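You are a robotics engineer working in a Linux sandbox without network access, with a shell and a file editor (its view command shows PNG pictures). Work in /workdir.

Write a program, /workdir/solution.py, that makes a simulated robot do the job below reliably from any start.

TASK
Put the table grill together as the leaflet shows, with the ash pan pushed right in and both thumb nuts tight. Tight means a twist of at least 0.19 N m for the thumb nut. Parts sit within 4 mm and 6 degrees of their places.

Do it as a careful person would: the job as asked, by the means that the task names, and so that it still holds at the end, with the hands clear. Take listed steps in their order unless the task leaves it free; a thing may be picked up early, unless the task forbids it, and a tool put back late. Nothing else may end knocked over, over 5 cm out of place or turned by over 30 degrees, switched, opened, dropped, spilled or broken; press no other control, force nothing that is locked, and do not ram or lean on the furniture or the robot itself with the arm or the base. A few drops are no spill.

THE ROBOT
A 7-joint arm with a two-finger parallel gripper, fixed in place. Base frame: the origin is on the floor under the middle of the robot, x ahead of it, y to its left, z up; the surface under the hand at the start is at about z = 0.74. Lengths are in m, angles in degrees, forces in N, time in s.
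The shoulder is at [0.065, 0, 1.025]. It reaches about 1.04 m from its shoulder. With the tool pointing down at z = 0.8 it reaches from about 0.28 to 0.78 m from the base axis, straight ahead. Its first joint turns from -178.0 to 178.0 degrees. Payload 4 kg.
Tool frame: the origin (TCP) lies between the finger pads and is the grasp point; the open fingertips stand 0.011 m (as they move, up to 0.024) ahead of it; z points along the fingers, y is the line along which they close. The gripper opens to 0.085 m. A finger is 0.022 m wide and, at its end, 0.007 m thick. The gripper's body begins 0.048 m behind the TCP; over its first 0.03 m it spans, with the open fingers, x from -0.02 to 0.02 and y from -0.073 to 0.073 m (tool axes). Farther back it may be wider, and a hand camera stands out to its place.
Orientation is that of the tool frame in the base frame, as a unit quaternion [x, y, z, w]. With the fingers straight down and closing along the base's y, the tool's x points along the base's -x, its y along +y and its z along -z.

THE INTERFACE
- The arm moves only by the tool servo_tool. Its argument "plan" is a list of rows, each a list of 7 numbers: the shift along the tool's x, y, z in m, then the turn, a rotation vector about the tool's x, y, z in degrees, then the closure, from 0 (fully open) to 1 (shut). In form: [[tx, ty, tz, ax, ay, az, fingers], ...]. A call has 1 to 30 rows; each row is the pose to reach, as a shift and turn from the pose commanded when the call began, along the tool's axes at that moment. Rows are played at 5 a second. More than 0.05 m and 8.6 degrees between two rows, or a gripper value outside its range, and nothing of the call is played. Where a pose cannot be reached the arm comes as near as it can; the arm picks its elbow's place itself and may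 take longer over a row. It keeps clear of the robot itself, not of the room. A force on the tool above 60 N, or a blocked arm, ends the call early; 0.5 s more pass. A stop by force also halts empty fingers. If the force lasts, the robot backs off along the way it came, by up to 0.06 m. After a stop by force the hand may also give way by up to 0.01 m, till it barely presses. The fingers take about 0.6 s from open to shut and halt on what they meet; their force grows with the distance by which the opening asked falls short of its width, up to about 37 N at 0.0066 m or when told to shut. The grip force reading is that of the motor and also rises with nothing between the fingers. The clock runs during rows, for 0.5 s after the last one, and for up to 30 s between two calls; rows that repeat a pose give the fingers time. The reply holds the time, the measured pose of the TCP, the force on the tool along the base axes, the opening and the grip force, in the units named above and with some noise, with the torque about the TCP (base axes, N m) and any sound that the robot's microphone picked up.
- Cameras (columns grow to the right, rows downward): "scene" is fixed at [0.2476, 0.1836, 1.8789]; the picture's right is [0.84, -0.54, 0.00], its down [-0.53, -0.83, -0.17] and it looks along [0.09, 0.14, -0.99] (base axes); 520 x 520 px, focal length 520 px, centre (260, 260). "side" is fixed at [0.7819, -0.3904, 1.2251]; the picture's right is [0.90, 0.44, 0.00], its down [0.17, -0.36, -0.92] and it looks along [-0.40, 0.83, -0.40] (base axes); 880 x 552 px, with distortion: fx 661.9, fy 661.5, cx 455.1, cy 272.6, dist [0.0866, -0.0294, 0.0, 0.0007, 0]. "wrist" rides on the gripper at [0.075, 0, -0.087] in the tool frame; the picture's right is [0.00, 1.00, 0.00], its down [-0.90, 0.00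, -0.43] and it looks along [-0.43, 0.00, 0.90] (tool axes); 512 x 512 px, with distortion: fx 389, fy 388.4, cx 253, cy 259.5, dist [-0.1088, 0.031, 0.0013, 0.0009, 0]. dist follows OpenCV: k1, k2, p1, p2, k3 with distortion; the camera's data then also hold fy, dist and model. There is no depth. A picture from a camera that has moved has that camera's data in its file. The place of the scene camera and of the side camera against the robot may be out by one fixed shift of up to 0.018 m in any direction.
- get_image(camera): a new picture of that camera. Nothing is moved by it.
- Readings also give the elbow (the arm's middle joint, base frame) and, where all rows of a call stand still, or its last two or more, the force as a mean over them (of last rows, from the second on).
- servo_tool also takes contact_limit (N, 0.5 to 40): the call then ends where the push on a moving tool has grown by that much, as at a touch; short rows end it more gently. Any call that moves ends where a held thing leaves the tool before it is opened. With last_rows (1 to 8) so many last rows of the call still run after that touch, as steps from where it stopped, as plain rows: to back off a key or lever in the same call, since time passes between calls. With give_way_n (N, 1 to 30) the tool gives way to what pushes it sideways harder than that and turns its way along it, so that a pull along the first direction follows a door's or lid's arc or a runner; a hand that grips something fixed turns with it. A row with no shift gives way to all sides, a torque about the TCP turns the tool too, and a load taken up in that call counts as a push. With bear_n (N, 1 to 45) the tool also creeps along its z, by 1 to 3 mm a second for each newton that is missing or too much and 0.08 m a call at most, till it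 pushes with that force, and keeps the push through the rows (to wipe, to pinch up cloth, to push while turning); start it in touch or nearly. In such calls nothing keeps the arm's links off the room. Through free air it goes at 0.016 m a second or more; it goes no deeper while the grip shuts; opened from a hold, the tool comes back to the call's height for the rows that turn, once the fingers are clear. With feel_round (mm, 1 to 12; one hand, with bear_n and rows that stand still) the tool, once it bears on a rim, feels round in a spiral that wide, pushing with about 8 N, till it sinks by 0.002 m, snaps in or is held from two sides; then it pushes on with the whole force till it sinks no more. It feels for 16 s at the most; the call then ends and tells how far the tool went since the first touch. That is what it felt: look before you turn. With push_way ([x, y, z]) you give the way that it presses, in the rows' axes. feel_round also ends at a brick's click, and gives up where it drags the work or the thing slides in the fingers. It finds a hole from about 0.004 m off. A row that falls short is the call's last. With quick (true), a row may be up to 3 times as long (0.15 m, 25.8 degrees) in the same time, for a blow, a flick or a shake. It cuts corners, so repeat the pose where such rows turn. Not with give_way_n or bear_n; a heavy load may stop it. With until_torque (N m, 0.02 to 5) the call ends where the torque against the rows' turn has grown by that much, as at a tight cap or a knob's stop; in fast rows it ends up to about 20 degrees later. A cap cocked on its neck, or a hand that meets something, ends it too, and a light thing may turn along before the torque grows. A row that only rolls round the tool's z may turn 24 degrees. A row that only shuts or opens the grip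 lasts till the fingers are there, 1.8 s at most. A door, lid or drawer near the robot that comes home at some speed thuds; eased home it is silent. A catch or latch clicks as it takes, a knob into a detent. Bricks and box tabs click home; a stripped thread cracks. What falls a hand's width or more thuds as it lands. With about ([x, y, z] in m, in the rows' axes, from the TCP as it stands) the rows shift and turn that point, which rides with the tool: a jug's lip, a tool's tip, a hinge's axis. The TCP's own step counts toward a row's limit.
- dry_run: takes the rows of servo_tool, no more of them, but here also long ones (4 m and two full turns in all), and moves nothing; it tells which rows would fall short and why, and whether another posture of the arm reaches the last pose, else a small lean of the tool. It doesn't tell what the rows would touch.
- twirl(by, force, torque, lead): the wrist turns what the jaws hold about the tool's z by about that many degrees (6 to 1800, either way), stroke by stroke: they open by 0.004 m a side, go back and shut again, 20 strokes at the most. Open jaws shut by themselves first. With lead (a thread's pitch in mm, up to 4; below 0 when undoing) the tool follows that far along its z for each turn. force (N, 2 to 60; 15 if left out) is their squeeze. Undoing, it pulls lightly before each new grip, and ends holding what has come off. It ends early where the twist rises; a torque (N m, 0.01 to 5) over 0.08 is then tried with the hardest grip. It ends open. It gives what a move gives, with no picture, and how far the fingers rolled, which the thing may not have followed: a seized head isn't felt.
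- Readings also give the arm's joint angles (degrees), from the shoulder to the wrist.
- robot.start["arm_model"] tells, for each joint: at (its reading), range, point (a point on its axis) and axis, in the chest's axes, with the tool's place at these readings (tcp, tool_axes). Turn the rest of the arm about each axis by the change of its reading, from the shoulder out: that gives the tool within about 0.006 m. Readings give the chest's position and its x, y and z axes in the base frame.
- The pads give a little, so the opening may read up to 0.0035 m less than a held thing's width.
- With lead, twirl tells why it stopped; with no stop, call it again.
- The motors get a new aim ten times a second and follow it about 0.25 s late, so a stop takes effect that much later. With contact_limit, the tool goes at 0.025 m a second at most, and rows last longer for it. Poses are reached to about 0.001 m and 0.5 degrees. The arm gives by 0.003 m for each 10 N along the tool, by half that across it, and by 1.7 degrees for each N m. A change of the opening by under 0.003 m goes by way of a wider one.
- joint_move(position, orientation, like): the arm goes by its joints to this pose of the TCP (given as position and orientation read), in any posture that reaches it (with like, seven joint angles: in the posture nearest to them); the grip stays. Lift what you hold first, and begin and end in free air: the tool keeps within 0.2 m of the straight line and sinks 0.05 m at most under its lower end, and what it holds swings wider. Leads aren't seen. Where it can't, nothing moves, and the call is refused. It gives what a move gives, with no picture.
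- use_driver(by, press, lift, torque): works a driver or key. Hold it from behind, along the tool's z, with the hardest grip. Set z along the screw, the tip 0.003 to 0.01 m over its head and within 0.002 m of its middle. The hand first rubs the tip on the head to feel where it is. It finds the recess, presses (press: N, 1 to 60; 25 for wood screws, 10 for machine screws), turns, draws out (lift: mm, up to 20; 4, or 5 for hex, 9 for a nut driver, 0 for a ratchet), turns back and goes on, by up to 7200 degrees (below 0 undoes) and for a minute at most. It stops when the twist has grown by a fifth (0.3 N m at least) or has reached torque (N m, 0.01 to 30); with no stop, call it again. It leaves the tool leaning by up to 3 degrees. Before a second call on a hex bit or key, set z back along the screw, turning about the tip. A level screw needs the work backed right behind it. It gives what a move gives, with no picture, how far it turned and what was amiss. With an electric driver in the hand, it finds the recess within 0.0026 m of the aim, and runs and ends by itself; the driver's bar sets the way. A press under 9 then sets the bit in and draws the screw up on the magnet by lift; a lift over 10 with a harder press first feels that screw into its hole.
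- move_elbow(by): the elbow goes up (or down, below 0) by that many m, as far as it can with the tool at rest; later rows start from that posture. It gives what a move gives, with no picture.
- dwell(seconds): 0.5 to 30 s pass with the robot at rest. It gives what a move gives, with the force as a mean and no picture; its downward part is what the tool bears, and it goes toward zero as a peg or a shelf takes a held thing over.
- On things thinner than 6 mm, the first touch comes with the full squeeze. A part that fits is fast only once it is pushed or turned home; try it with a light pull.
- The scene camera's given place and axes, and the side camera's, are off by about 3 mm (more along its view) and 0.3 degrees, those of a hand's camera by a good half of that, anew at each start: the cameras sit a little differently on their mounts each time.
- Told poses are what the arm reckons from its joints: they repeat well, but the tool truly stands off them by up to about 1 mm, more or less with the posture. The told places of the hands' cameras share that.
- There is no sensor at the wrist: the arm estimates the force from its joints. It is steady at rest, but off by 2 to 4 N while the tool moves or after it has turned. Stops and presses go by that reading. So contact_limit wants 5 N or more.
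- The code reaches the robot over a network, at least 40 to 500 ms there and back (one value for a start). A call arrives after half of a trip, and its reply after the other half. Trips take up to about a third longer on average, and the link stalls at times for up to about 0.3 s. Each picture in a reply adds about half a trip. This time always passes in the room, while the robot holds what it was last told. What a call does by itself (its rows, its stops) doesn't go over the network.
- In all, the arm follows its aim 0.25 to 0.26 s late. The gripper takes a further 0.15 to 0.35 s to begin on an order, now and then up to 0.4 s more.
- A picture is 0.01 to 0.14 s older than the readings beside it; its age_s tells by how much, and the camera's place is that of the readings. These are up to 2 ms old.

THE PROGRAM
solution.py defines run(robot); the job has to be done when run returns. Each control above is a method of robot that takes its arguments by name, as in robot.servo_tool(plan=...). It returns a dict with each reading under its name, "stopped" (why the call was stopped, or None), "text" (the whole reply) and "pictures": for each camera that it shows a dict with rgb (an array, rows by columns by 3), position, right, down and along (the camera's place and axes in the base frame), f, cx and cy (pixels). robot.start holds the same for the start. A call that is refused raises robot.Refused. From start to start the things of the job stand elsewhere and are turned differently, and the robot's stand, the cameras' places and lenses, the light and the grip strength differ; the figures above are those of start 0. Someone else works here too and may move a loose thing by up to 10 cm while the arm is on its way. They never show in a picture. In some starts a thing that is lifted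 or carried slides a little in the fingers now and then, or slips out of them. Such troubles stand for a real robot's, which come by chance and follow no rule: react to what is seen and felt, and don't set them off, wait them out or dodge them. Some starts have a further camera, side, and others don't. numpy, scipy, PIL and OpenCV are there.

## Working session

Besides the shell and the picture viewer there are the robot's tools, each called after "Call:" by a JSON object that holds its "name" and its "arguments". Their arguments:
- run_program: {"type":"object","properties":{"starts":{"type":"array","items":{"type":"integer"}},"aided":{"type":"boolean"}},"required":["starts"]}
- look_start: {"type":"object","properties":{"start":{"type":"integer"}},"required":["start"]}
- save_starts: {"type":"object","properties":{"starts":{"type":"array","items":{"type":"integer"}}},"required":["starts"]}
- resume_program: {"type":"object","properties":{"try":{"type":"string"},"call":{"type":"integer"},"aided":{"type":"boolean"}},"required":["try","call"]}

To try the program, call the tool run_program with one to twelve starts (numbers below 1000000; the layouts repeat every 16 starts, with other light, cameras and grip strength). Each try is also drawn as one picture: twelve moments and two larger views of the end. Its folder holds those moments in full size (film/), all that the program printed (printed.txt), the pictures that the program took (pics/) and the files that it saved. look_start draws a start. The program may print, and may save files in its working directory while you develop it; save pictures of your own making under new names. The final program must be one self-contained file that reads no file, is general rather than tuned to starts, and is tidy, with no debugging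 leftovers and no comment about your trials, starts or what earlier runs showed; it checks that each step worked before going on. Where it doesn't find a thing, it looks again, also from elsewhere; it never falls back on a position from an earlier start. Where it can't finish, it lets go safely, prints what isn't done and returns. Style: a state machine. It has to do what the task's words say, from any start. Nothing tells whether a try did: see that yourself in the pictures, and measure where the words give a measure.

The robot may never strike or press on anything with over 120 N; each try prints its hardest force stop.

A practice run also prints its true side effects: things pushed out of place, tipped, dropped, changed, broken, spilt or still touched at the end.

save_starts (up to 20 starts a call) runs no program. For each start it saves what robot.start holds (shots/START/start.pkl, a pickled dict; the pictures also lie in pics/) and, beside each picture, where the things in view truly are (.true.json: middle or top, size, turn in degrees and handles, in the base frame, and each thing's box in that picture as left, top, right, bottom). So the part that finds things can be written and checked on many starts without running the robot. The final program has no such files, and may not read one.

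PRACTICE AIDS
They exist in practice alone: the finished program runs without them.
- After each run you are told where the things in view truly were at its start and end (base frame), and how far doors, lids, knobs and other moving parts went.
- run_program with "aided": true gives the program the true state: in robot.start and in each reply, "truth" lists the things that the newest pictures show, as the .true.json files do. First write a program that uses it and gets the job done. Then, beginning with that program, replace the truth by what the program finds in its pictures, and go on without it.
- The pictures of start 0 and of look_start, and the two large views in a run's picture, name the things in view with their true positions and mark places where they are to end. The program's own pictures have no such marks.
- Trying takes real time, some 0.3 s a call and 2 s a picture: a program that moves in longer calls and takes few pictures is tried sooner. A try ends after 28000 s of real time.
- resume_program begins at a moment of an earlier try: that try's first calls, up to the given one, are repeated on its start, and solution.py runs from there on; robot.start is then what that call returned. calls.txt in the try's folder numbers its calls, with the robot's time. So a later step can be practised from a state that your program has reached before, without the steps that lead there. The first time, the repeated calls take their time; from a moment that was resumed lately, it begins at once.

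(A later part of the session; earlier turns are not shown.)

View /tmp/m0.png

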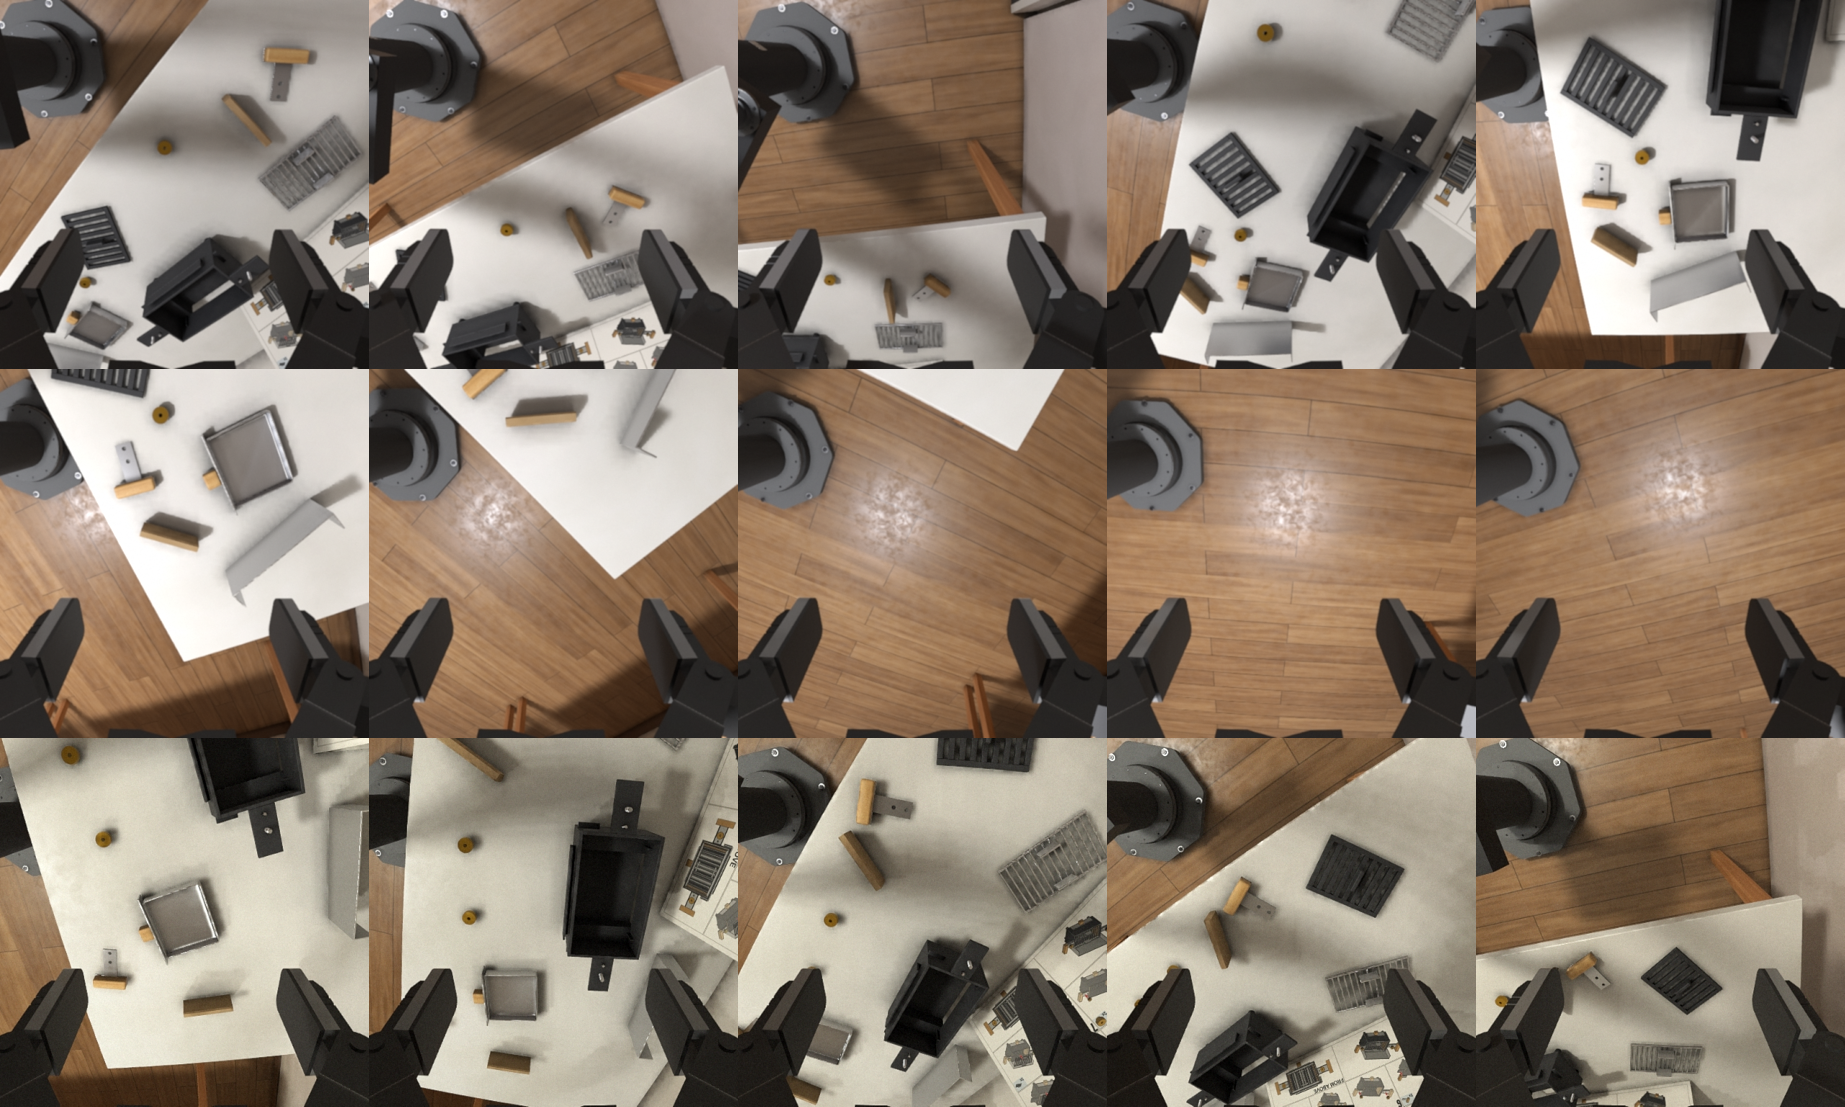

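Call:
{"name": "run_program", "arguments": {"starts": [19,21,22,23,24,25,26,27,28,29,30,31], "aided": true}}

```text
start 19: the program ran to its end; ended at 29 s after 19 calls; force stops 0; side effects: none; picture: runs/006_start19/film.png
truly, at the start (base frame, m): grill fire box middle [0.393, 0.388, 0.801], turned -46.0 degrees; ash pan middle [0.597, 0.153, 0.754], turned -11.0 degrees; coal grate middle [0.107, 0.591, 0.753], turned -35.0 degrees; cooking grid middle [0.193, 0.741, 0.754], turned 142.0 degrees; wind shield middle [0.754, 0.389, 0.787], turned 137.0 degrees; fire brick middle [-0.04, 0.649, 0.763], turned 112.0 degrees; grill handle middle [0.023, 0.48, 0.752], turned 22.0 degrees; fire brick middle [0.468, 0.093, 0.763], turned -148.0 degrees; grill handle middle [0.252, 0.286, 0.752], turned 35.0 degrees; thumb nut middle [0.144, 0.424, 0.748], turned 147.0 degrees; thumb nut middle [0.339, 0.251, 0.748], turned 105.0 degrees
truly, at the end (base frame, m): grill fire box middle [0.393, 0.388, 0.801], turned -46.0 degrees; ash pan middle [0.597, 0.153, 0.754], turned -11.0 degrees; coal grate middle [0.107, 0.591, 0.753], turned -35.0 degrees; cooking grid middle [0.193, 0.741, 0.754], turned 142.0 degrees; wind shield middle [0.754, 0.389, 0.787], turned 137.0 degrees; fire brick middle [-0.04, 0.649, 0.763], turned 112.0 degrees; grill handle middle [0.023, 0.48, 0.752], turned 22.0 degrees; fire brick middle [0.468, 0.093, 0.763], turned -148.0 degrees; grill handle middle [0.252, 0.286, 0.752], turned 35.0 degrees; thumb nut middle [0.144, 0.424, 0.748], turned 147.0 degrees; thumb nut middle [0.339, 0.251, 0.748], turned 105.0 degrees

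start 21: the program ran to its end; ended at 30 s after 18 calls; force stops 0; side effects: none; picture: runs/006_start21/film.png
truly, at the start (base frame, m): grill fire box middle [0.551, 0.154, 0.801], turned 176.0 degrees; ash pan middle [0.586, -0.176, 0.754], turned -14.0 degrees; coal grate middle [0.551, 0.424, 0.753], turned -86.0 degrees; cooking grid middle [0.683, 0.411, 0.754], turned -90.0 degrees; wind shield middle [0.739, -0.101, 0.787], turned 105.0 degrees; fire brick middle [0.453, 0.619, 0.763], turned 10.0 degrees; grill handle middle [0.422, 0.463, 0.752], turned 135.0 degrees; fire brick middle [0.376, 0.007, 0.763], turned -7.0 degrees; grill handle middle [0.425, -0.179, 0.752], turned -73.0 degrees; thumb nut middle [0.595, 0.275, 0.748], turned 71.0 degrees; thumb nut middle [0.565, 0.015, 0.748], turned -179.0 degrees
truly, at the end (base frame, m): grill fire box middle [0.551, 0.154, 0.801], turned 176.0 degrees; ash pan middle [0.586, -0.176, 0.754], turned -14.0 degrees; coal grate middle [0.551, 0.424, 0.753], turned -86.0 degrees; cooking grid middle [0.683, 0.411, 0.754], turned -90.0 degrees; wind shield middle [0.739, -0.101, 0.787], turned 105.0 degrees; fire brick middle [0.453, 0.619, 0.763], turned 10.0 degrees; grill handle middle [0.422, 0.463, 0.752], turned 135.0 degrees; fire brick middle [0.376, 0.007, 0.763], turned -7.0 degrees; grill handle middle [0.425, -0.179, 0.752], turned -73.0 degrees; thumb nut middle [0.595, 0.275, 0.748], turned 71.0 degrees; thumb nut middle [0.565, 0.015, 0.748], turned -179.0 degrees

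start 22: the program ran to its end; ended at 30 s after 19 calls; force stops 0; side effects: none; picture: runs/006_start22/film.png
truly, at the start (base frame, m): grill fire box middle [0.553, 0.115, 0.801], turned -77.0 degrees; ash pan middle [0.572, -0.167, 0.754], turned -96.0 degrees; coal grate middle [0.491, 0.399, 0.753], turned -96.0 degrees; cooking grid middle [0.63, 0.512, 0.754], turned 90.0 degrees; wind shield middle [0.775, -0.038, 0.787], turned 70.0 degrees; fire brick middle [0.485, 0.556, 0.763], turned -70.0 degrees; grill handle middle [0.369, 0.496, 0.752], turned -101.0 degrees; fire brick middle [0.394, -0.229, 0.763], turned -54.0 degrees; grill handle middle [0.372, 0.055, 0.752], turned 47.0 degrees; thumb nut middle [0.394, 0.148, 0.748], turned -96.0 degrees; thumb nut middle [0.349, -0.063, 0.748], turned 82.0 degrees
truly, at the end (base frame, m): grill fire box middle [0.553, 0.115, 0.801], turned -77.0 degrees; ash pan middle [0.572, -0.167, 0.754], turned -96.0 degrees; coal grate middle [0.491, 0.399, 0.753], turned -96.0 degrees; cooking grid middle [0.63, 0.512, 0.754], turned 90.0 degrees; wind shield middle [0.775, -0.038, 0.787], turned 70.0 degrees; fire brick middle [0.485, 0.556, 0.763], turned -70.0 degrees; grill handle middle [0.369, 0.496, 0.752], turned -101.0 degrees; fire brick middle [0.394, -0.229, 0.763], turned -54.0 degrees; grill handle middle [0.372, 0.055, 0.752], turned 47.0 degrees; thumb nut middle [0.394, 0.148, 0.748], turned -96.0 degrees; thumb nut middle [0.349, -0.063, 0.748], turned 82.0 degrees

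start 23: the program ran to its end; ended at 26 s after 17 calls; force stops 0; side effects: none; picture: runs/006_start23/film.png
truly, at the start (base frame, m): grill fire box middle [0.446, 0.437, 0.801], turned 47.0 degrees; ash pan middle [0.627, 0.288, 0.754], turned 40.0 degrees; coal grate middle [0.156, 0.619, 0.753], turned -64.0 degrees; cooking grid middle [0.253, 0.784, 0.754], turned -30.0 degrees; wind shield middle [0.788, 0.409, 0.787], turned -51.0 degrees; fire brick middle [0.02, 0.703, 0.763], turned -174.0 degrees; grill handle middle [0.252, 0.432, 0.752], turned 46.0 degrees; fire brick middle [0.754, 0.18, 0.763], turned -160.0 degrees; grill handle middle [0.566, 0.148, 0.752], turned -36.0 degrees; thumb nut middle [0.377, 0.518, 0.748], turned -112.0 degrees; thumb nut middle [0.445, 0.284, 0.748], turned -81.0 degrees
truly, at the end (base frame, m): grill fire box middle [0.446, 0.437, 0.801], turned 47.0 degrees; ash pan middle [0.627, 0.288, 0.754], turned 40.0 degrees; coal grate middle [0.156, 0.619, 0.753], turned -64.0 degrees; cooking grid middle [0.253, 0.784, 0.754], turned -30.0 degrees; wind shield middle [0.788, 0.409, 0.787], turned -51.0 degrees; fire brick middle [0.02, 0.703, 0.763], turned -174.0 degrees; grill handle middle [0.252, 0.432, 0.752], turned 46.0 degrees; fire brick middle [0.754, 0.18, 0.763], turned -160.0 degrees; grill handle middle [0.566, 0.148, 0.752], turned -36.0 degrees; thumb nut middle [0.377, 0.518, 0.748], turned -112.0 degrees; thumb nut middle [0.445, 0.284, 0.748], turned -81.0 degrees

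start 24: the program ran to its end; ended at 32 s after 22 calls; force stops 0; side effects: none; picture: runs/006_start24/film.png
truly, at the start (base frame, m): grill fire box middle [0.493, 0.441, 0.801], turned 132.0 degrees; ash pan middle [0.479, 0.194, 0.754], turned -49.0 degrees; coal grate middle [0.118, 0.461, 0.753], turned 107.0 degrees; cooking grid middle [0.273, 0.649, 0.754], turned -58.0 degrees; wind shield middle [0.728, 0.175, 0.787], turned -4.0 degrees; fire brick middle [0.118, 0.639, 0.763], turned -140.0 degrees; grill handle middle [0.384, 0.307, 0.752], turned 21.0 degrees; fire brick middle [0.517, 0.0, 0.763], turned -46.0 degrees; grill handle middle [0.431, 0.037, 0.752], turned 139.0 degrees; thumb nut middle [0.217, 0.343, 0.748], turned -3.0 degrees; thumb nut middle [0.276, 0.285, 0.748], turned 36.0 degrees
truly, at the end (base frame, m): grill fire box middle [0.493, 0.441, 0.801], turned 132.0 degrees; ash pan middle [0.479, 0.194, 0.754], turned -49.0 degrees; coal grate middle [0.118, 0.461, 0.753], turned 107.0 degrees; cooking grid middle [0.273, 0.649, 0.754], turned -58.0 degrees; wind shield middle [0.728, 0.175, 0.787], turned -4.0 degrees; fire brick middle [0.118, 0.639, 0.763], turned -140.0 degrees; grill handle middle [0.384, 0.307, 0.752], turned 21.0 degrees; fire brick middle [0.517, 0.0, 0.763], turned -46.0 degrees; grill handle middle [0.431, 0.037, 0.752], turned 139.0 degrees; thumb nut middle [0.217, 0.343, 0.748], turned -3.0 degrees; thumb nut middle [0.276, 0.285, 0.748], turned 36.0 degrees

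start 25: the program ran to its end; ended at 23 s after 17 calls; force stops 0; side effects: none; picture: runs/006_start25/film.png
truly, at the start (base frame, m): grill fire box middle [0.488, 0.428, 0.801], turned -40.0 degrees; ash pan middle [0.688, 0.132, 0.754], turned 140.0 degrees; coal grate middle [0.023, 0.594, 0.753], turned -57.0 degrees; cooking grid middle [0.258, 0.639, 0.754], turned 162.0 degrees; wind shield middle [0.727, 0.247, 0.787], turned -45.0 degrees; fire brick middle [0.252, 0.342, 0.763], turned 134.0 degrees; grill handle middle [0.403, 0.295, 0.752], turned -51.0 degrees; fire brick middle [0.741, 0.384, 0.763], turned -89.0 degrees; grill handle middle [0.538, 0.096, 0.752], turned 142.0 degrees; thumb nut middle [0.23, 0.475, 0.748], turned 164.0 degrees; thumb nut middle [0.506, 0.208, 0.748], turned -101.0 degrees
truly, at the end (base frame, m): grill fire box middle [0.488, 0.428, 0.801], turned -40.0 degrees; ash pan middle [0.688, 0.132, 0.754], turned 140.0 degrees; coal grate middle [0.023, 0.594, 0.753], turned -57.0 degrees; cooking grid middle [0.258, 0.639, 0.754], turned 162.0 degrees; wind shield middle [0.727, 0.247, 0.787], turned -45.0 degrees; fire brick middle [0.252, 0.342, 0.763], turned 134.0 degrees; grill handle middle [0.403, 0.295, 0.752], turned -51.0 degrees; fire brick middle [0.741, 0.384, 0.763], turned -89.0 degrees; grill handle middle [0.538, 0.096, 0.752], turned 142.0 degrees; thumb nut middle [0.23, 0.475, 0.748], turned 164.0 degrees; thumb nut middle [0.506, 0.208, 0.748], turned -101.0 degrees

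start 26: the program ran to its end; ended at 28 s after 20 calls; force stops 0; side effects: none; picture: runs/006_start26/film.png
truly, at the start (base frame, m): grill fire box middle [0.586, 0.41, 0.801], turned 35.0 degrees; ash pan middle [0.63, 0.133, 0.754], turned -36.0 degrees; coal grate middle [0.234, 0.521, 0.753], turned -66.0 degrees; cooking grid middle [0.366, 0.629, 0.754], turned -30.0 degrees; wind shield middle [0.845, 0.298, 0.787], turned -123.0 degrees; fire brick middle [0.36, 0.408, 0.763], turned 138.0 degrees; grill handle middle [0.074, 0.635, 0.752], turned 66.0 degrees; fire brick middle [0.743, -0.025, 0.763], turned 141.0 degrees; grill handle middle [0.385, 0.266, 0.752], turned 45.0 degrees; thumb nut middle [0.299, 0.332, 0.748], turned -127.0 degrees; thumb nut middle [0.428, 0.146, 0.748], turned 70.0 degrees
truly, at the end (base frame, m): grill fire box middle [0.586, 0.41, 0.801], turned 35.0 degrees; ash pan middle [0.63, 0.133, 0.754], turned -36.0 degrees; coal grate middle [0.234, 0.521, 0.753], turned -66.0 degrees; cooking grid middle [0.366, 0.629, 0.754], turned -30.0 degrees; wind shield middle [0.845, 0.298, 0.787], turned -123.0 degrees; fire brick middle [0.36, 0.408, 0.763], turned 138.0 degrees; grill handle middle [0.074, 0.635, 0.752], turned 66.0 degrees; fire brick middle [0.743, -0.025, 0.763], turned 141.0 degrees; grill handle middle [0.385, 0.266, 0.752], turned 45.0 degrees; thumb nut middle [0.299, 0.332, 0.748], turned -127.0 degrees; thumb nut middle [0.428, 0.146, 0.748], turned 70.0 degrees

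start 27: the program ran to its end; ended at 32 s after 23 calls; force stops 0; side effects: none; picture: runs/006_start27/film.png
truly, at the start (base frame, m): grill fire box middle [0.406, 0.499, 0.801], turned 123.0 degrees; ash pan middle [0.545, 0.246, 0.754], turned -53.0 degrees; coal grate middle [0.12, 0.644, 0.753], turned -45.0 degrees; cooking grid middle [0.129, 0.821, 0.754], turned 134.0 degrees; wind shield middle [0.753, 0.431, 0.787], turned -41.0 degrees; fire brick middle [0.004, 0.582, 0.763], turned 175.0 degrees; grill handle middle [0.112, 0.392, 0.752], turned -23.0 degrees; fire brick middle [0.717, 0.154, 0.763], turned -153.0 degrees; grill handle middle [0.351, 0.279, 0.752], turned 160.0 degrees; thumb nut middle [0.184, 0.444, 0.748], turned -52.0 degrees; thumb nut middle [0.277, 0.431, 0.748], turned -73.0 degrees
truly, at the end (base frame, m): grill fire box middle [0.406, 0.499, 0.801], turned 123.0 degrees; ash pan middle [0.545, 0.246, 0.754], turned -53.0 degrees; coal grate middle [0.12, 0.644, 0.753], turned -45.0 degrees; cooking grid middle [0.129, 0.821, 0.754], turned 134.0 degrees; wind shield middle [0.753, 0.431, 0.787], turned -41.0 degrees; fire brick middle [0.004, 0.582, 0.763], turned 175.0 degrees; grill handle middle [0.112, 0.392, 0.752], turned -23.0 degrees; fire brick middle [0.717, 0.154, 0.763], turned -153.0 degrees; grill handle middle [0.351, 0.279, 0.752], turned 160.0 degrees; thumb nut middle [0.184, 0.444, 0.748], turned -52.0 degrees; thumb nut middle [0.277, 0.431, 0.748], turned -73.0 degrees

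start 28: the program ran to its end; ended at 31 s after 18 calls; force stops 0; side effects: none; picture: runs/006_start28/film.png
truly, at the start (base frame, m): grill fire box middle [0.606, 0.147, 0.801], turned -93.0 degrees; ash pan middle [0.619, -0.153, 0.754], turned -70.0 degrees; coal grate middle [0.516, 0.506, 0.753], turned 19.0 degrees; cooking grid middle [0.702, 0.503, 0.754], turned -101.0 degrees; wind shield middle [0.845, -0.05, 0.787], turned 128.0 degrees; fire brick middle [0.432, 0.363, 0.763], turned -88.0 degrees; grill handle middle [0.414, 0.641, 0.752], turned -93.0 degrees; fire brick middle [0.425, -0.284, 0.763], turned 32.0 degrees; grill handle middle [0.433, -0.148, 0.752], turned -11.0 degrees; thumb nut middle [0.471, 0.236, 0.748], turned 30.0 degrees; thumb nut middle [0.435, 0.142, 0.748], turned 61.0 degrees
truly, at the end (base frame, m): grill fire box middle [0.606, 0.147, 0.801], turned -93.0 degrees; ash pan middle [0.619, -0.153, 0.754], turned -70.0 degrees; coal grate middle [0.516, 0.506, 0.753], turned 19.0 degrees; cooking grid middle [0.702, 0.503, 0.754], turned -101.0 degrees; wind shield middle [0.845, -0.05, 0.787], turned 128.0 degrees; fire brick middle [0.432, 0.363, 0.763], turned -88.0 degrees; grill handle middle [0.414, 0.641, 0.752], turned -93.0 degrees; fire brick middle [0.425, -0.284, 0.763], turned 32.0 degrees; grill handle middle [0.433, -0.148, 0.752], turned -11.0 degrees; thumb nut middle [0.471, 0.236, 0.748], turned 30.0 degrees; thumb nut middle [0.435, 0.142, 0.748], turned 61.0 degrees

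start 29: the program ran to its end; ended at 23 s after 17 calls; force stops 0; side effects: none; picture: runs/006_start29/film.png
truly, at the start (base frame, m): grill fire box middle [0.366, 0.539, 0.801], turned -60.0 degrees; ash pan middle [0.562, 0.331, 0.754], turned -33.0 degrees; coal grate middle [0.108, 0.706, 0.753], turned -45.0 degrees; cooking grid middle [0.232, 0.822, 0.754], turned -39.0 degrees; wind shield middle [0.591, 0.06, 0.787], turned 174.0 degrees; fire brick middle [-0.053, 0.757, 0.763], turned -7.0 degrees; grill handle middle [0.029, 0.596, 0.752], turned 109.0 degrees; fire brick middle [0.203, 0.396, 0.763], turned 67.0 degrees; grill handle middle [0.469, 0.197, 0.752], turned -158.0 degrees; thumb nut middle [0.081, 0.482, 0.748], turned -110.0 degrees; thumb nut middle [0.281, 0.41, 0.748], turned -179.0 degrees
truly, at the end (base frame, m): grill fire box middle [0.366, 0.539, 0.801], turned -60.0 degrees; ash pan middle [0.562, 0.331, 0.754], turned -33.0 degrees; coal grate middle [0.108, 0.706, 0.753], turned -45.0 degrees; cooking grid middle [0.232, 0.822, 0.754], turned -39.0 degrees; wind shield middle [0.591, 0.06, 0.787], turned 174.0 degrees; fire brick middle [-0.053, 0.757, 0.763], turned -7.0 degrees; grill handle middle [0.029, 0.596, 0.752], turned 109.0 degrees; fire brick middle [0.203, 0.396, 0.763], turned 67.0 degrees; grill handle middle [0.469, 0.197, 0.752], turned -158.0 degrees; thumb nut middle [0.081, 0.482, 0.748], turned -110.0 degrees; thumb nut middle [0.281, 0.41, 0.748], turned -179.0 degrees

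start 30: the program ran to its end; ended at 31 s after 21 calls; force stops 0; side effects: none; picture: runs/006_start30/film.png
truly, at the start (base frame, m): grill fire box middle [0.359, 0.35, 0.801], turned 49.0 degrees; ash pan middle [0.547, 0.175, 0.754], turned -48.0 degrees; coal grate middle [0.081, 0.495, 0.753], turned -67.0 degrees; cooking grid middle [0.322, 0.633, 0.754], turned 125.0 degrees; wind shield middle [0.696, 0.402, 0.787], turned -163.0 degrees; fire brick middle [0.214, 0.509, 0.763], turned -131.0 degrees; grill handle middle [0.052, 0.709, 0.752], turned -33.0 degrees; fire brick middle [0.734, 0.182, 0.763], turned 165.0 degrees; grill handle middle [0.478, 0.028, 0.752], turned -66.0 degrees; thumb nut middle [0.2, 0.438, 0.748], turned 86.0 degrees; thumb nut middle [0.369, 0.189, 0.748], turned 109.0 degrees
truly, at the end (base frame, m): grill fire box middle [0.359, 0.35, 0.801], turned 49.0 degrees; ash pan middle [0.547, 0.175, 0.754], turned -48.0 degrees; coal grate middle [0.081, 0.495, 0.753], turned -67.0 degrees; cooking grid middle [0.322, 0.633, 0.754], turned 125.0 degrees; wind shield middle [0.696, 0.402, 0.787], turned -163.0 degrees; fire brick middle [0.214, 0.509, 0.763], turned -131.0 degrees; grill handle middle [0.052, 0.709, 0.752], turned -33.0 degrees; fire brick middle [0.734, 0.182, 0.763], turned 165.0 degrees; grill handle middle [0.478, 0.028, 0.752], turned -66.0 degrees; thumb nut middle [0.2, 0.438, 0.748], turned 86.0 degrees; thumb nut middle [0.369, 0.189, 0.748], turned 109.0 degrees

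start 31: the program ran to its end; ended at 27 s after 19 calls; force stops 0; side effects: none; picture: runs/006_start31/film.png
truly, at the start (base frame, m): grill fire box middle [0.393, 0.462, 0.801], turned -40.0 degrees; ash pan middle [0.572, 0.212, 0.754], turned -75.0 degrees; coal grate middle [0.059, 0.51, 0.753], turned 53.0 degrees; cooking grid middle [0.201, 0.693, 0.754], turned -43.0 degrees; wind shield middle [0.776, 0.358, 0.787], turned -96.0 degrees; fire brick middle [0.036, 0.692, 0.763], turned -162.0 degrees; grill handle middle [0.228, 0.402, 0.752], turned -149.0 degrees; fire brick middle [0.674, 0.021, 0.763], turned -57.0 degrees; grill handle middle [0.475, 0.068, 0.752], turned 143.0 degrees; thumb nut middle [0.164, 0.485, 0.748], turned -51.0 degrees; thumb nut middle [0.393, 0.306, 0.748], turned -133.0 degrees
truly, at the end (base frame, m): grill fire box middle [0.393, 0.462, 0.801], turned -40.0 degrees; ash pan middle [0.572, 0.212, 0.754], turned -75.0 degrees; coal grate middle [0.059, 0.51, 0.753], turned 53.0 degrees; cooking grid middle [0.201, 0.693, 0.754], turned -43.0 degrees; wind shield middle [0.776, 0.358, 0.787], turned -96.0 degrees; fire brick middle [0.036, 0.692, 0.763], turned -162.0 degrees; grill handle middle [0.228, 0.402, 0.752], turned -149.0 degrees; fire brick middle [0.674, 0.021, 0.763], turned -57.0 degrees; grill handle middle [0.475, 0.068, 0.752], turned 143.0 degrees; thumb nut middle [0.164, 0.485, 0.748], turned -51.0 degrees; thumb nut middle [0.393, 0.306, 0.748], turned -133.0 degrees
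```

```bash
cd /workdir; ls; ls dev dev/src runs; cat dev/src/a_geometry.py; cat dev/src/d_arm.py; cat dev/build.py
```

```text
dev
pics
runs
shots
solution.py
start0
dev:
build.py
cam.py
explib.py
fitbox.py
fitparts.py
log0.pkl
log1.pkl
meas.py
mont.py
pfit.py
src
t.py
vbox.pkl
vbox2.pkl
x_survey.py

dev/src:
a_geometry.py
d_arm.py

runs:
002_start0
003_start0
004_start0
005_start16
005_start17
005_start18
005_start20
006_start19
006_start21
006_start22
006_start23
006_start24
006_start25
006_start26
006_start27
006_start28
006_start29
006_start30
006_start31
"""Puts the table grill together in the leaflet's order.

Every part is found by matching its shape to pictures of the hand camera, is
measured again in the fingers, set in place under a force guard and looked at
afterwards. Lengths are in metres, except in the part drawings (millimetres).
"""
import itertools

import cv2
import numpy as np
from scipy.spatial.transform import Rotation

MM = 0.001
TABLE = 0.74
inv = np.linalg.inv
norm = np.linalg.norm


class Trouble(Exception):
    """A step did not go as planned."""


# ---------------------------------------------------------------- poses (4 x 4)

def frame(rotation=np.eye(3), position=(0, 0, 0)):
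    pose = np.eye(4)
    pose[:3, :3], pose[:3, 3] = rotation, position
    return pose


def shift(x=0.0, y=0.0, z=0.0):
    return frame(position=(x, y, z))


def turn(axis, degrees):
    return frame(Rotation.from_euler(axis, degrees, degrees=True).as_matrix())


def twist(step):
    """The pose for a shift and a rotation vector (radians)."""
    return frame(Rotation.from_rotvec(step[3:]).as_matrix(), step[:3])


def untwist(pose):
    return np.r_[pose[:3, 3], Rotation.from_matrix(pose[:3, :3]).as_rotvec()]


def on_table(x, y, yaw):
    return shift(x, y, TABLE) @ turn("z", yaw)


def pointing_down(yaw=0.0):
    """The tool straight down, its x (the camera's side) turned by yaw."""
    return turn("z", yaw) @ turn("x", 180)


def raised(pose, height):
    return shift(z=height) @ pose


def moved(pose, points):
    return np.asarray(points) @ pose[:3, :3].T + pose[:3, 3]


def yaw_of(pose):
    return np.degrees(np.arctan2(pose[1, 0], pose[0, 0]))


def wrap(degrees):
    return (degrees + 180) % 360 - 180


def unit(vectors):
    return vectors / np.maximum(norm(vectors, axis=-1, keepdims=True), 1e-12)


def heading(degrees):
    return np.array([np.cos(np.radians(degrees)), np.sin(np.radians(degrees)), 0.0])


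def apart(first, second):
    """The distance and the angle (degrees) between two poses."""
    step = untwist(inv(first) @ second)
    return norm(step[:3]), np.degrees(norm(step[3:]))


def between(first, second, share):
    return first @ twist(share * untwist(inv(first) @ second))
# ---------------------------------------------------------------------- the arm

SHOULDER = np.array([0.065, 0.0, 1.025])
UPPER_ARM, FOREARM, HAND = 0.4208, 0.3143, 0.3095
FULL_OPENING = 0.0853
LONGEST_REACH = 0.722


def wrist_of(pose):
    """The wrist's centre, counted from the shoulder."""
    return pose[..., :3, 3] - HAND * pose[..., :3, 2] - SHOULDER


def bearing(point):
    return np.degrees(np.arctan2(point[1] - SHOULDER[1], point[0] - SHOULDER[0]))


def radius(point):
    return norm(point[:2] - SHOULDER[:2])


def posture(pose):
    """Reach, wrist bend and wrist roll (degrees) of tool poses, elbow upright."""
    wrist = wrist_of(pose)
    reach = norm(wrist, axis=-1)
    line = unit(wrist)
    rise = unit(np.array([0, 0, 1.0]) - line * line[..., 2:])
    foot = (UPPER_ARM ** 2 - FOREARM ** 2 + reach ** 2) / (2 * reach)
    height = np.sqrt(np.maximum(UPPER_ARM ** 2 - foot ** 2, 0))
    forearm = unit(wrist - line * foot[..., None] - rise * height[..., None])
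    bend = np.arccos(np.clip((forearm * pose[..., :3, 2]).sum(-1), -1, 1))
    roll = np.arctan2((forearm * pose[..., :3, 1]).sum(-1),
                      (forearm * pose[..., :3, 0]).sum(-1))
    return reach, np.degrees(bend), np.degrees(roll)


def strain(pose):
    """0 for poses that the arm takes with ease, 1 at the end of its range."""
    reach, bend, roll = posture(pose)
    return np.maximum.reduce([(reach - 0.66) / (LONGEST_REACH - 0.66), (0.36 - reach) / 0.08,
                              (bend - 100) / 12, (30 - bend) / 18,
                              (np.abs(roll) - 140) / 28, np.zeros_like(reach)])


def yaw_and_lean(pose):
    """Splits the tool's orientation into a turn about the vertical and a lean."""
    axis = np.cross([0, 0, -1.0], pose[:3, 2])
    lean = unit(axis) * np.arctan2(norm(axis), -pose[2, 2])
    return yaw_of(frame(Rotation.from_rotvec(-lean).as_matrix()) @ pose), lean


def within_reach(pose):
    """The pose, drawn towards the shoulder if the arm is too short for it."""
    wrist = wrist_of(pose)
    room = np.sqrt(max(LONGEST_REACH ** 2 - wrist[2] ** 2, 0))
    excess = max(norm(wrist[:2]) - room, 0)
    return shift(*(-excess * unit(wrist[:2]))) @ pose


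def straight(start, goal):
    return [between(start, goal, share) for share in np.linspace(0, 1, 9)]


def swing(start, goal, roll, widest):
    """A way round the shoulder that does not wind the wrist past its stop."""
    ends = []
    for pose in (start, goal):
        yaw, lean = yaw_and_lean(pose)
        place = pose[:3, 3]
        wrist = bearing(wrist_of(pose) + SHOULDER)
        ends.append(np.r_[bearing(place), radius(place), place[2], wrist + wrap(yaw - wrist), lean])
    ends[0][3] += 360 * round((roll - ends[0][3] + ends[0][0]) / 360)
    way = []
    for share in np.linspace(0, 1, 25):
        angle, out, height, yaw, *lean = ends[0] + share * (ends[1] - ends[0])
        out -= max(out - widest, 0) * min(1, 4 * share, 4 * (1 - share))
        place = np.r_[SHOULDER[:2] + out * heading(angle)[:2], height]
        pose = frame(Rotation.from_rotvec(lean).as_matrix(), place) @ pointing_down(yaw)
        way.append(within_reach(pose))
    return way


def paced(way, step, angle):
    """Rows along a way, at most step and angle apart, eased at both ends."""
    gaps = np.array([apart(a, b) for a, b in zip(way, way[1:])])
    marks = np.r_[0, np.cumsum(np.maximum(gaps[:, 0] / step, gaps[:, 1] / angle) + 1e-9)]
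    for count in itertools.count(1):
        pace = np.minimum(1, 0.4 * np.minimum(np.arange(count) + 1, count - np.arange(count)))
        if pace.sum() >= marks[-1]:
            break
    places = np.interp(np.cumsum(pace) / pace.sum() * marks[-1], marks, np.arange(len(way)))
    return [between(way[k], way[k + 1], place - k)
            for place, k in zip(places, np.minimum(places.astype(int), len(way) - 2))]


class Arm:
    """Moves the tool in base coordinates and keeps the latest readings."""

    def __init__(self, robot):
        self.robot = robot
        self.closure = 0.0
        self.note(robot.start)

    def note(self, reply):
        self.pose = frame(Rotation.from_quat(reply["orientation"]).as_matrix(), reply["position"])
        self.width = reply["width"]
        self.force = np.array(reply["wrist_force"])
        self.roll = reply["joint angles"][6]
        self.stopped = reply["stopped"]
        return reply

    def row(self, pose):
        step = untwist(inv(self.pose) @ pose)
        return [float(value) for value in (*step[:3], *np.degrees(step[3:]), self.closure)]

    def play(self, poses, **options):
        """Runs through the poses; tells whether it got to the end."""
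        for first in range(0, len(poses), 30):
            plan = [self.row(pose) for pose in poses[first:first + 30]]
            self.note(self.robot.servo_tool(plan=plan, **options))
            if self.stopped:
                return False
        return True

    def follow(self, legs, step=0.04, angle=7.5):
        rows = [pose for way in legs for pose in paced(way, step, angle)]
        if not self.play(rows + rows[-1:]):
            raise Trouble(f"the arm was stopped: {self.stopped}")

    def go(self, goal, step=0.03, angle=6.0):
        self.follow([straight(self.pose, goal)], step, angle)

    def settle(self, goal, tolerance=0.5 * MM):
        """Takes out what is left between the tool and a pose in free air."""
        for _ in range(3):
            distance, angle = apart(self.pose, goal)
            if distance < tolerance and angle < 0.35:
                return
            self.go(goal, 0.015, 3.0)
        if apart(self.pose, goal)[0] > 4 * MM:
            raise Trouble("the arm does not reach its pose")

    def feel(self, goal, limit=6.0, step=2.5 * MM):
        """Moves slowly until a touch; tells whether the way was free."""
        distance, angle = apart(self.pose, goal)
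        count = int(np.ceil(max(distance / step, angle / 2, 1)))
        rows = [between(self.pose, goal, k / count) for k in range(1, count + 1)]
        return self.play(rows, contact_limit=limit)

    def open_to(self, width):
        self.closure = float(np.clip(1 - width / FULL_OPENING, 0, 1))
        self.play([self.pose])

    def rest(self):
        """The mean force on the tool at rest."""
        self.note(self.robot.dwell(seconds=0.5))
        return self.force
import sys,glob
parts=[open(f).read().strip('\n') for f in sorted(glob.glob('/workdir/dev/src/*.py'))]+[open(f).read() for f in sys.argv[1:]]
open('/workdir/solution.py','w').write('\n\n\n'.join(parts)+'\n')
```

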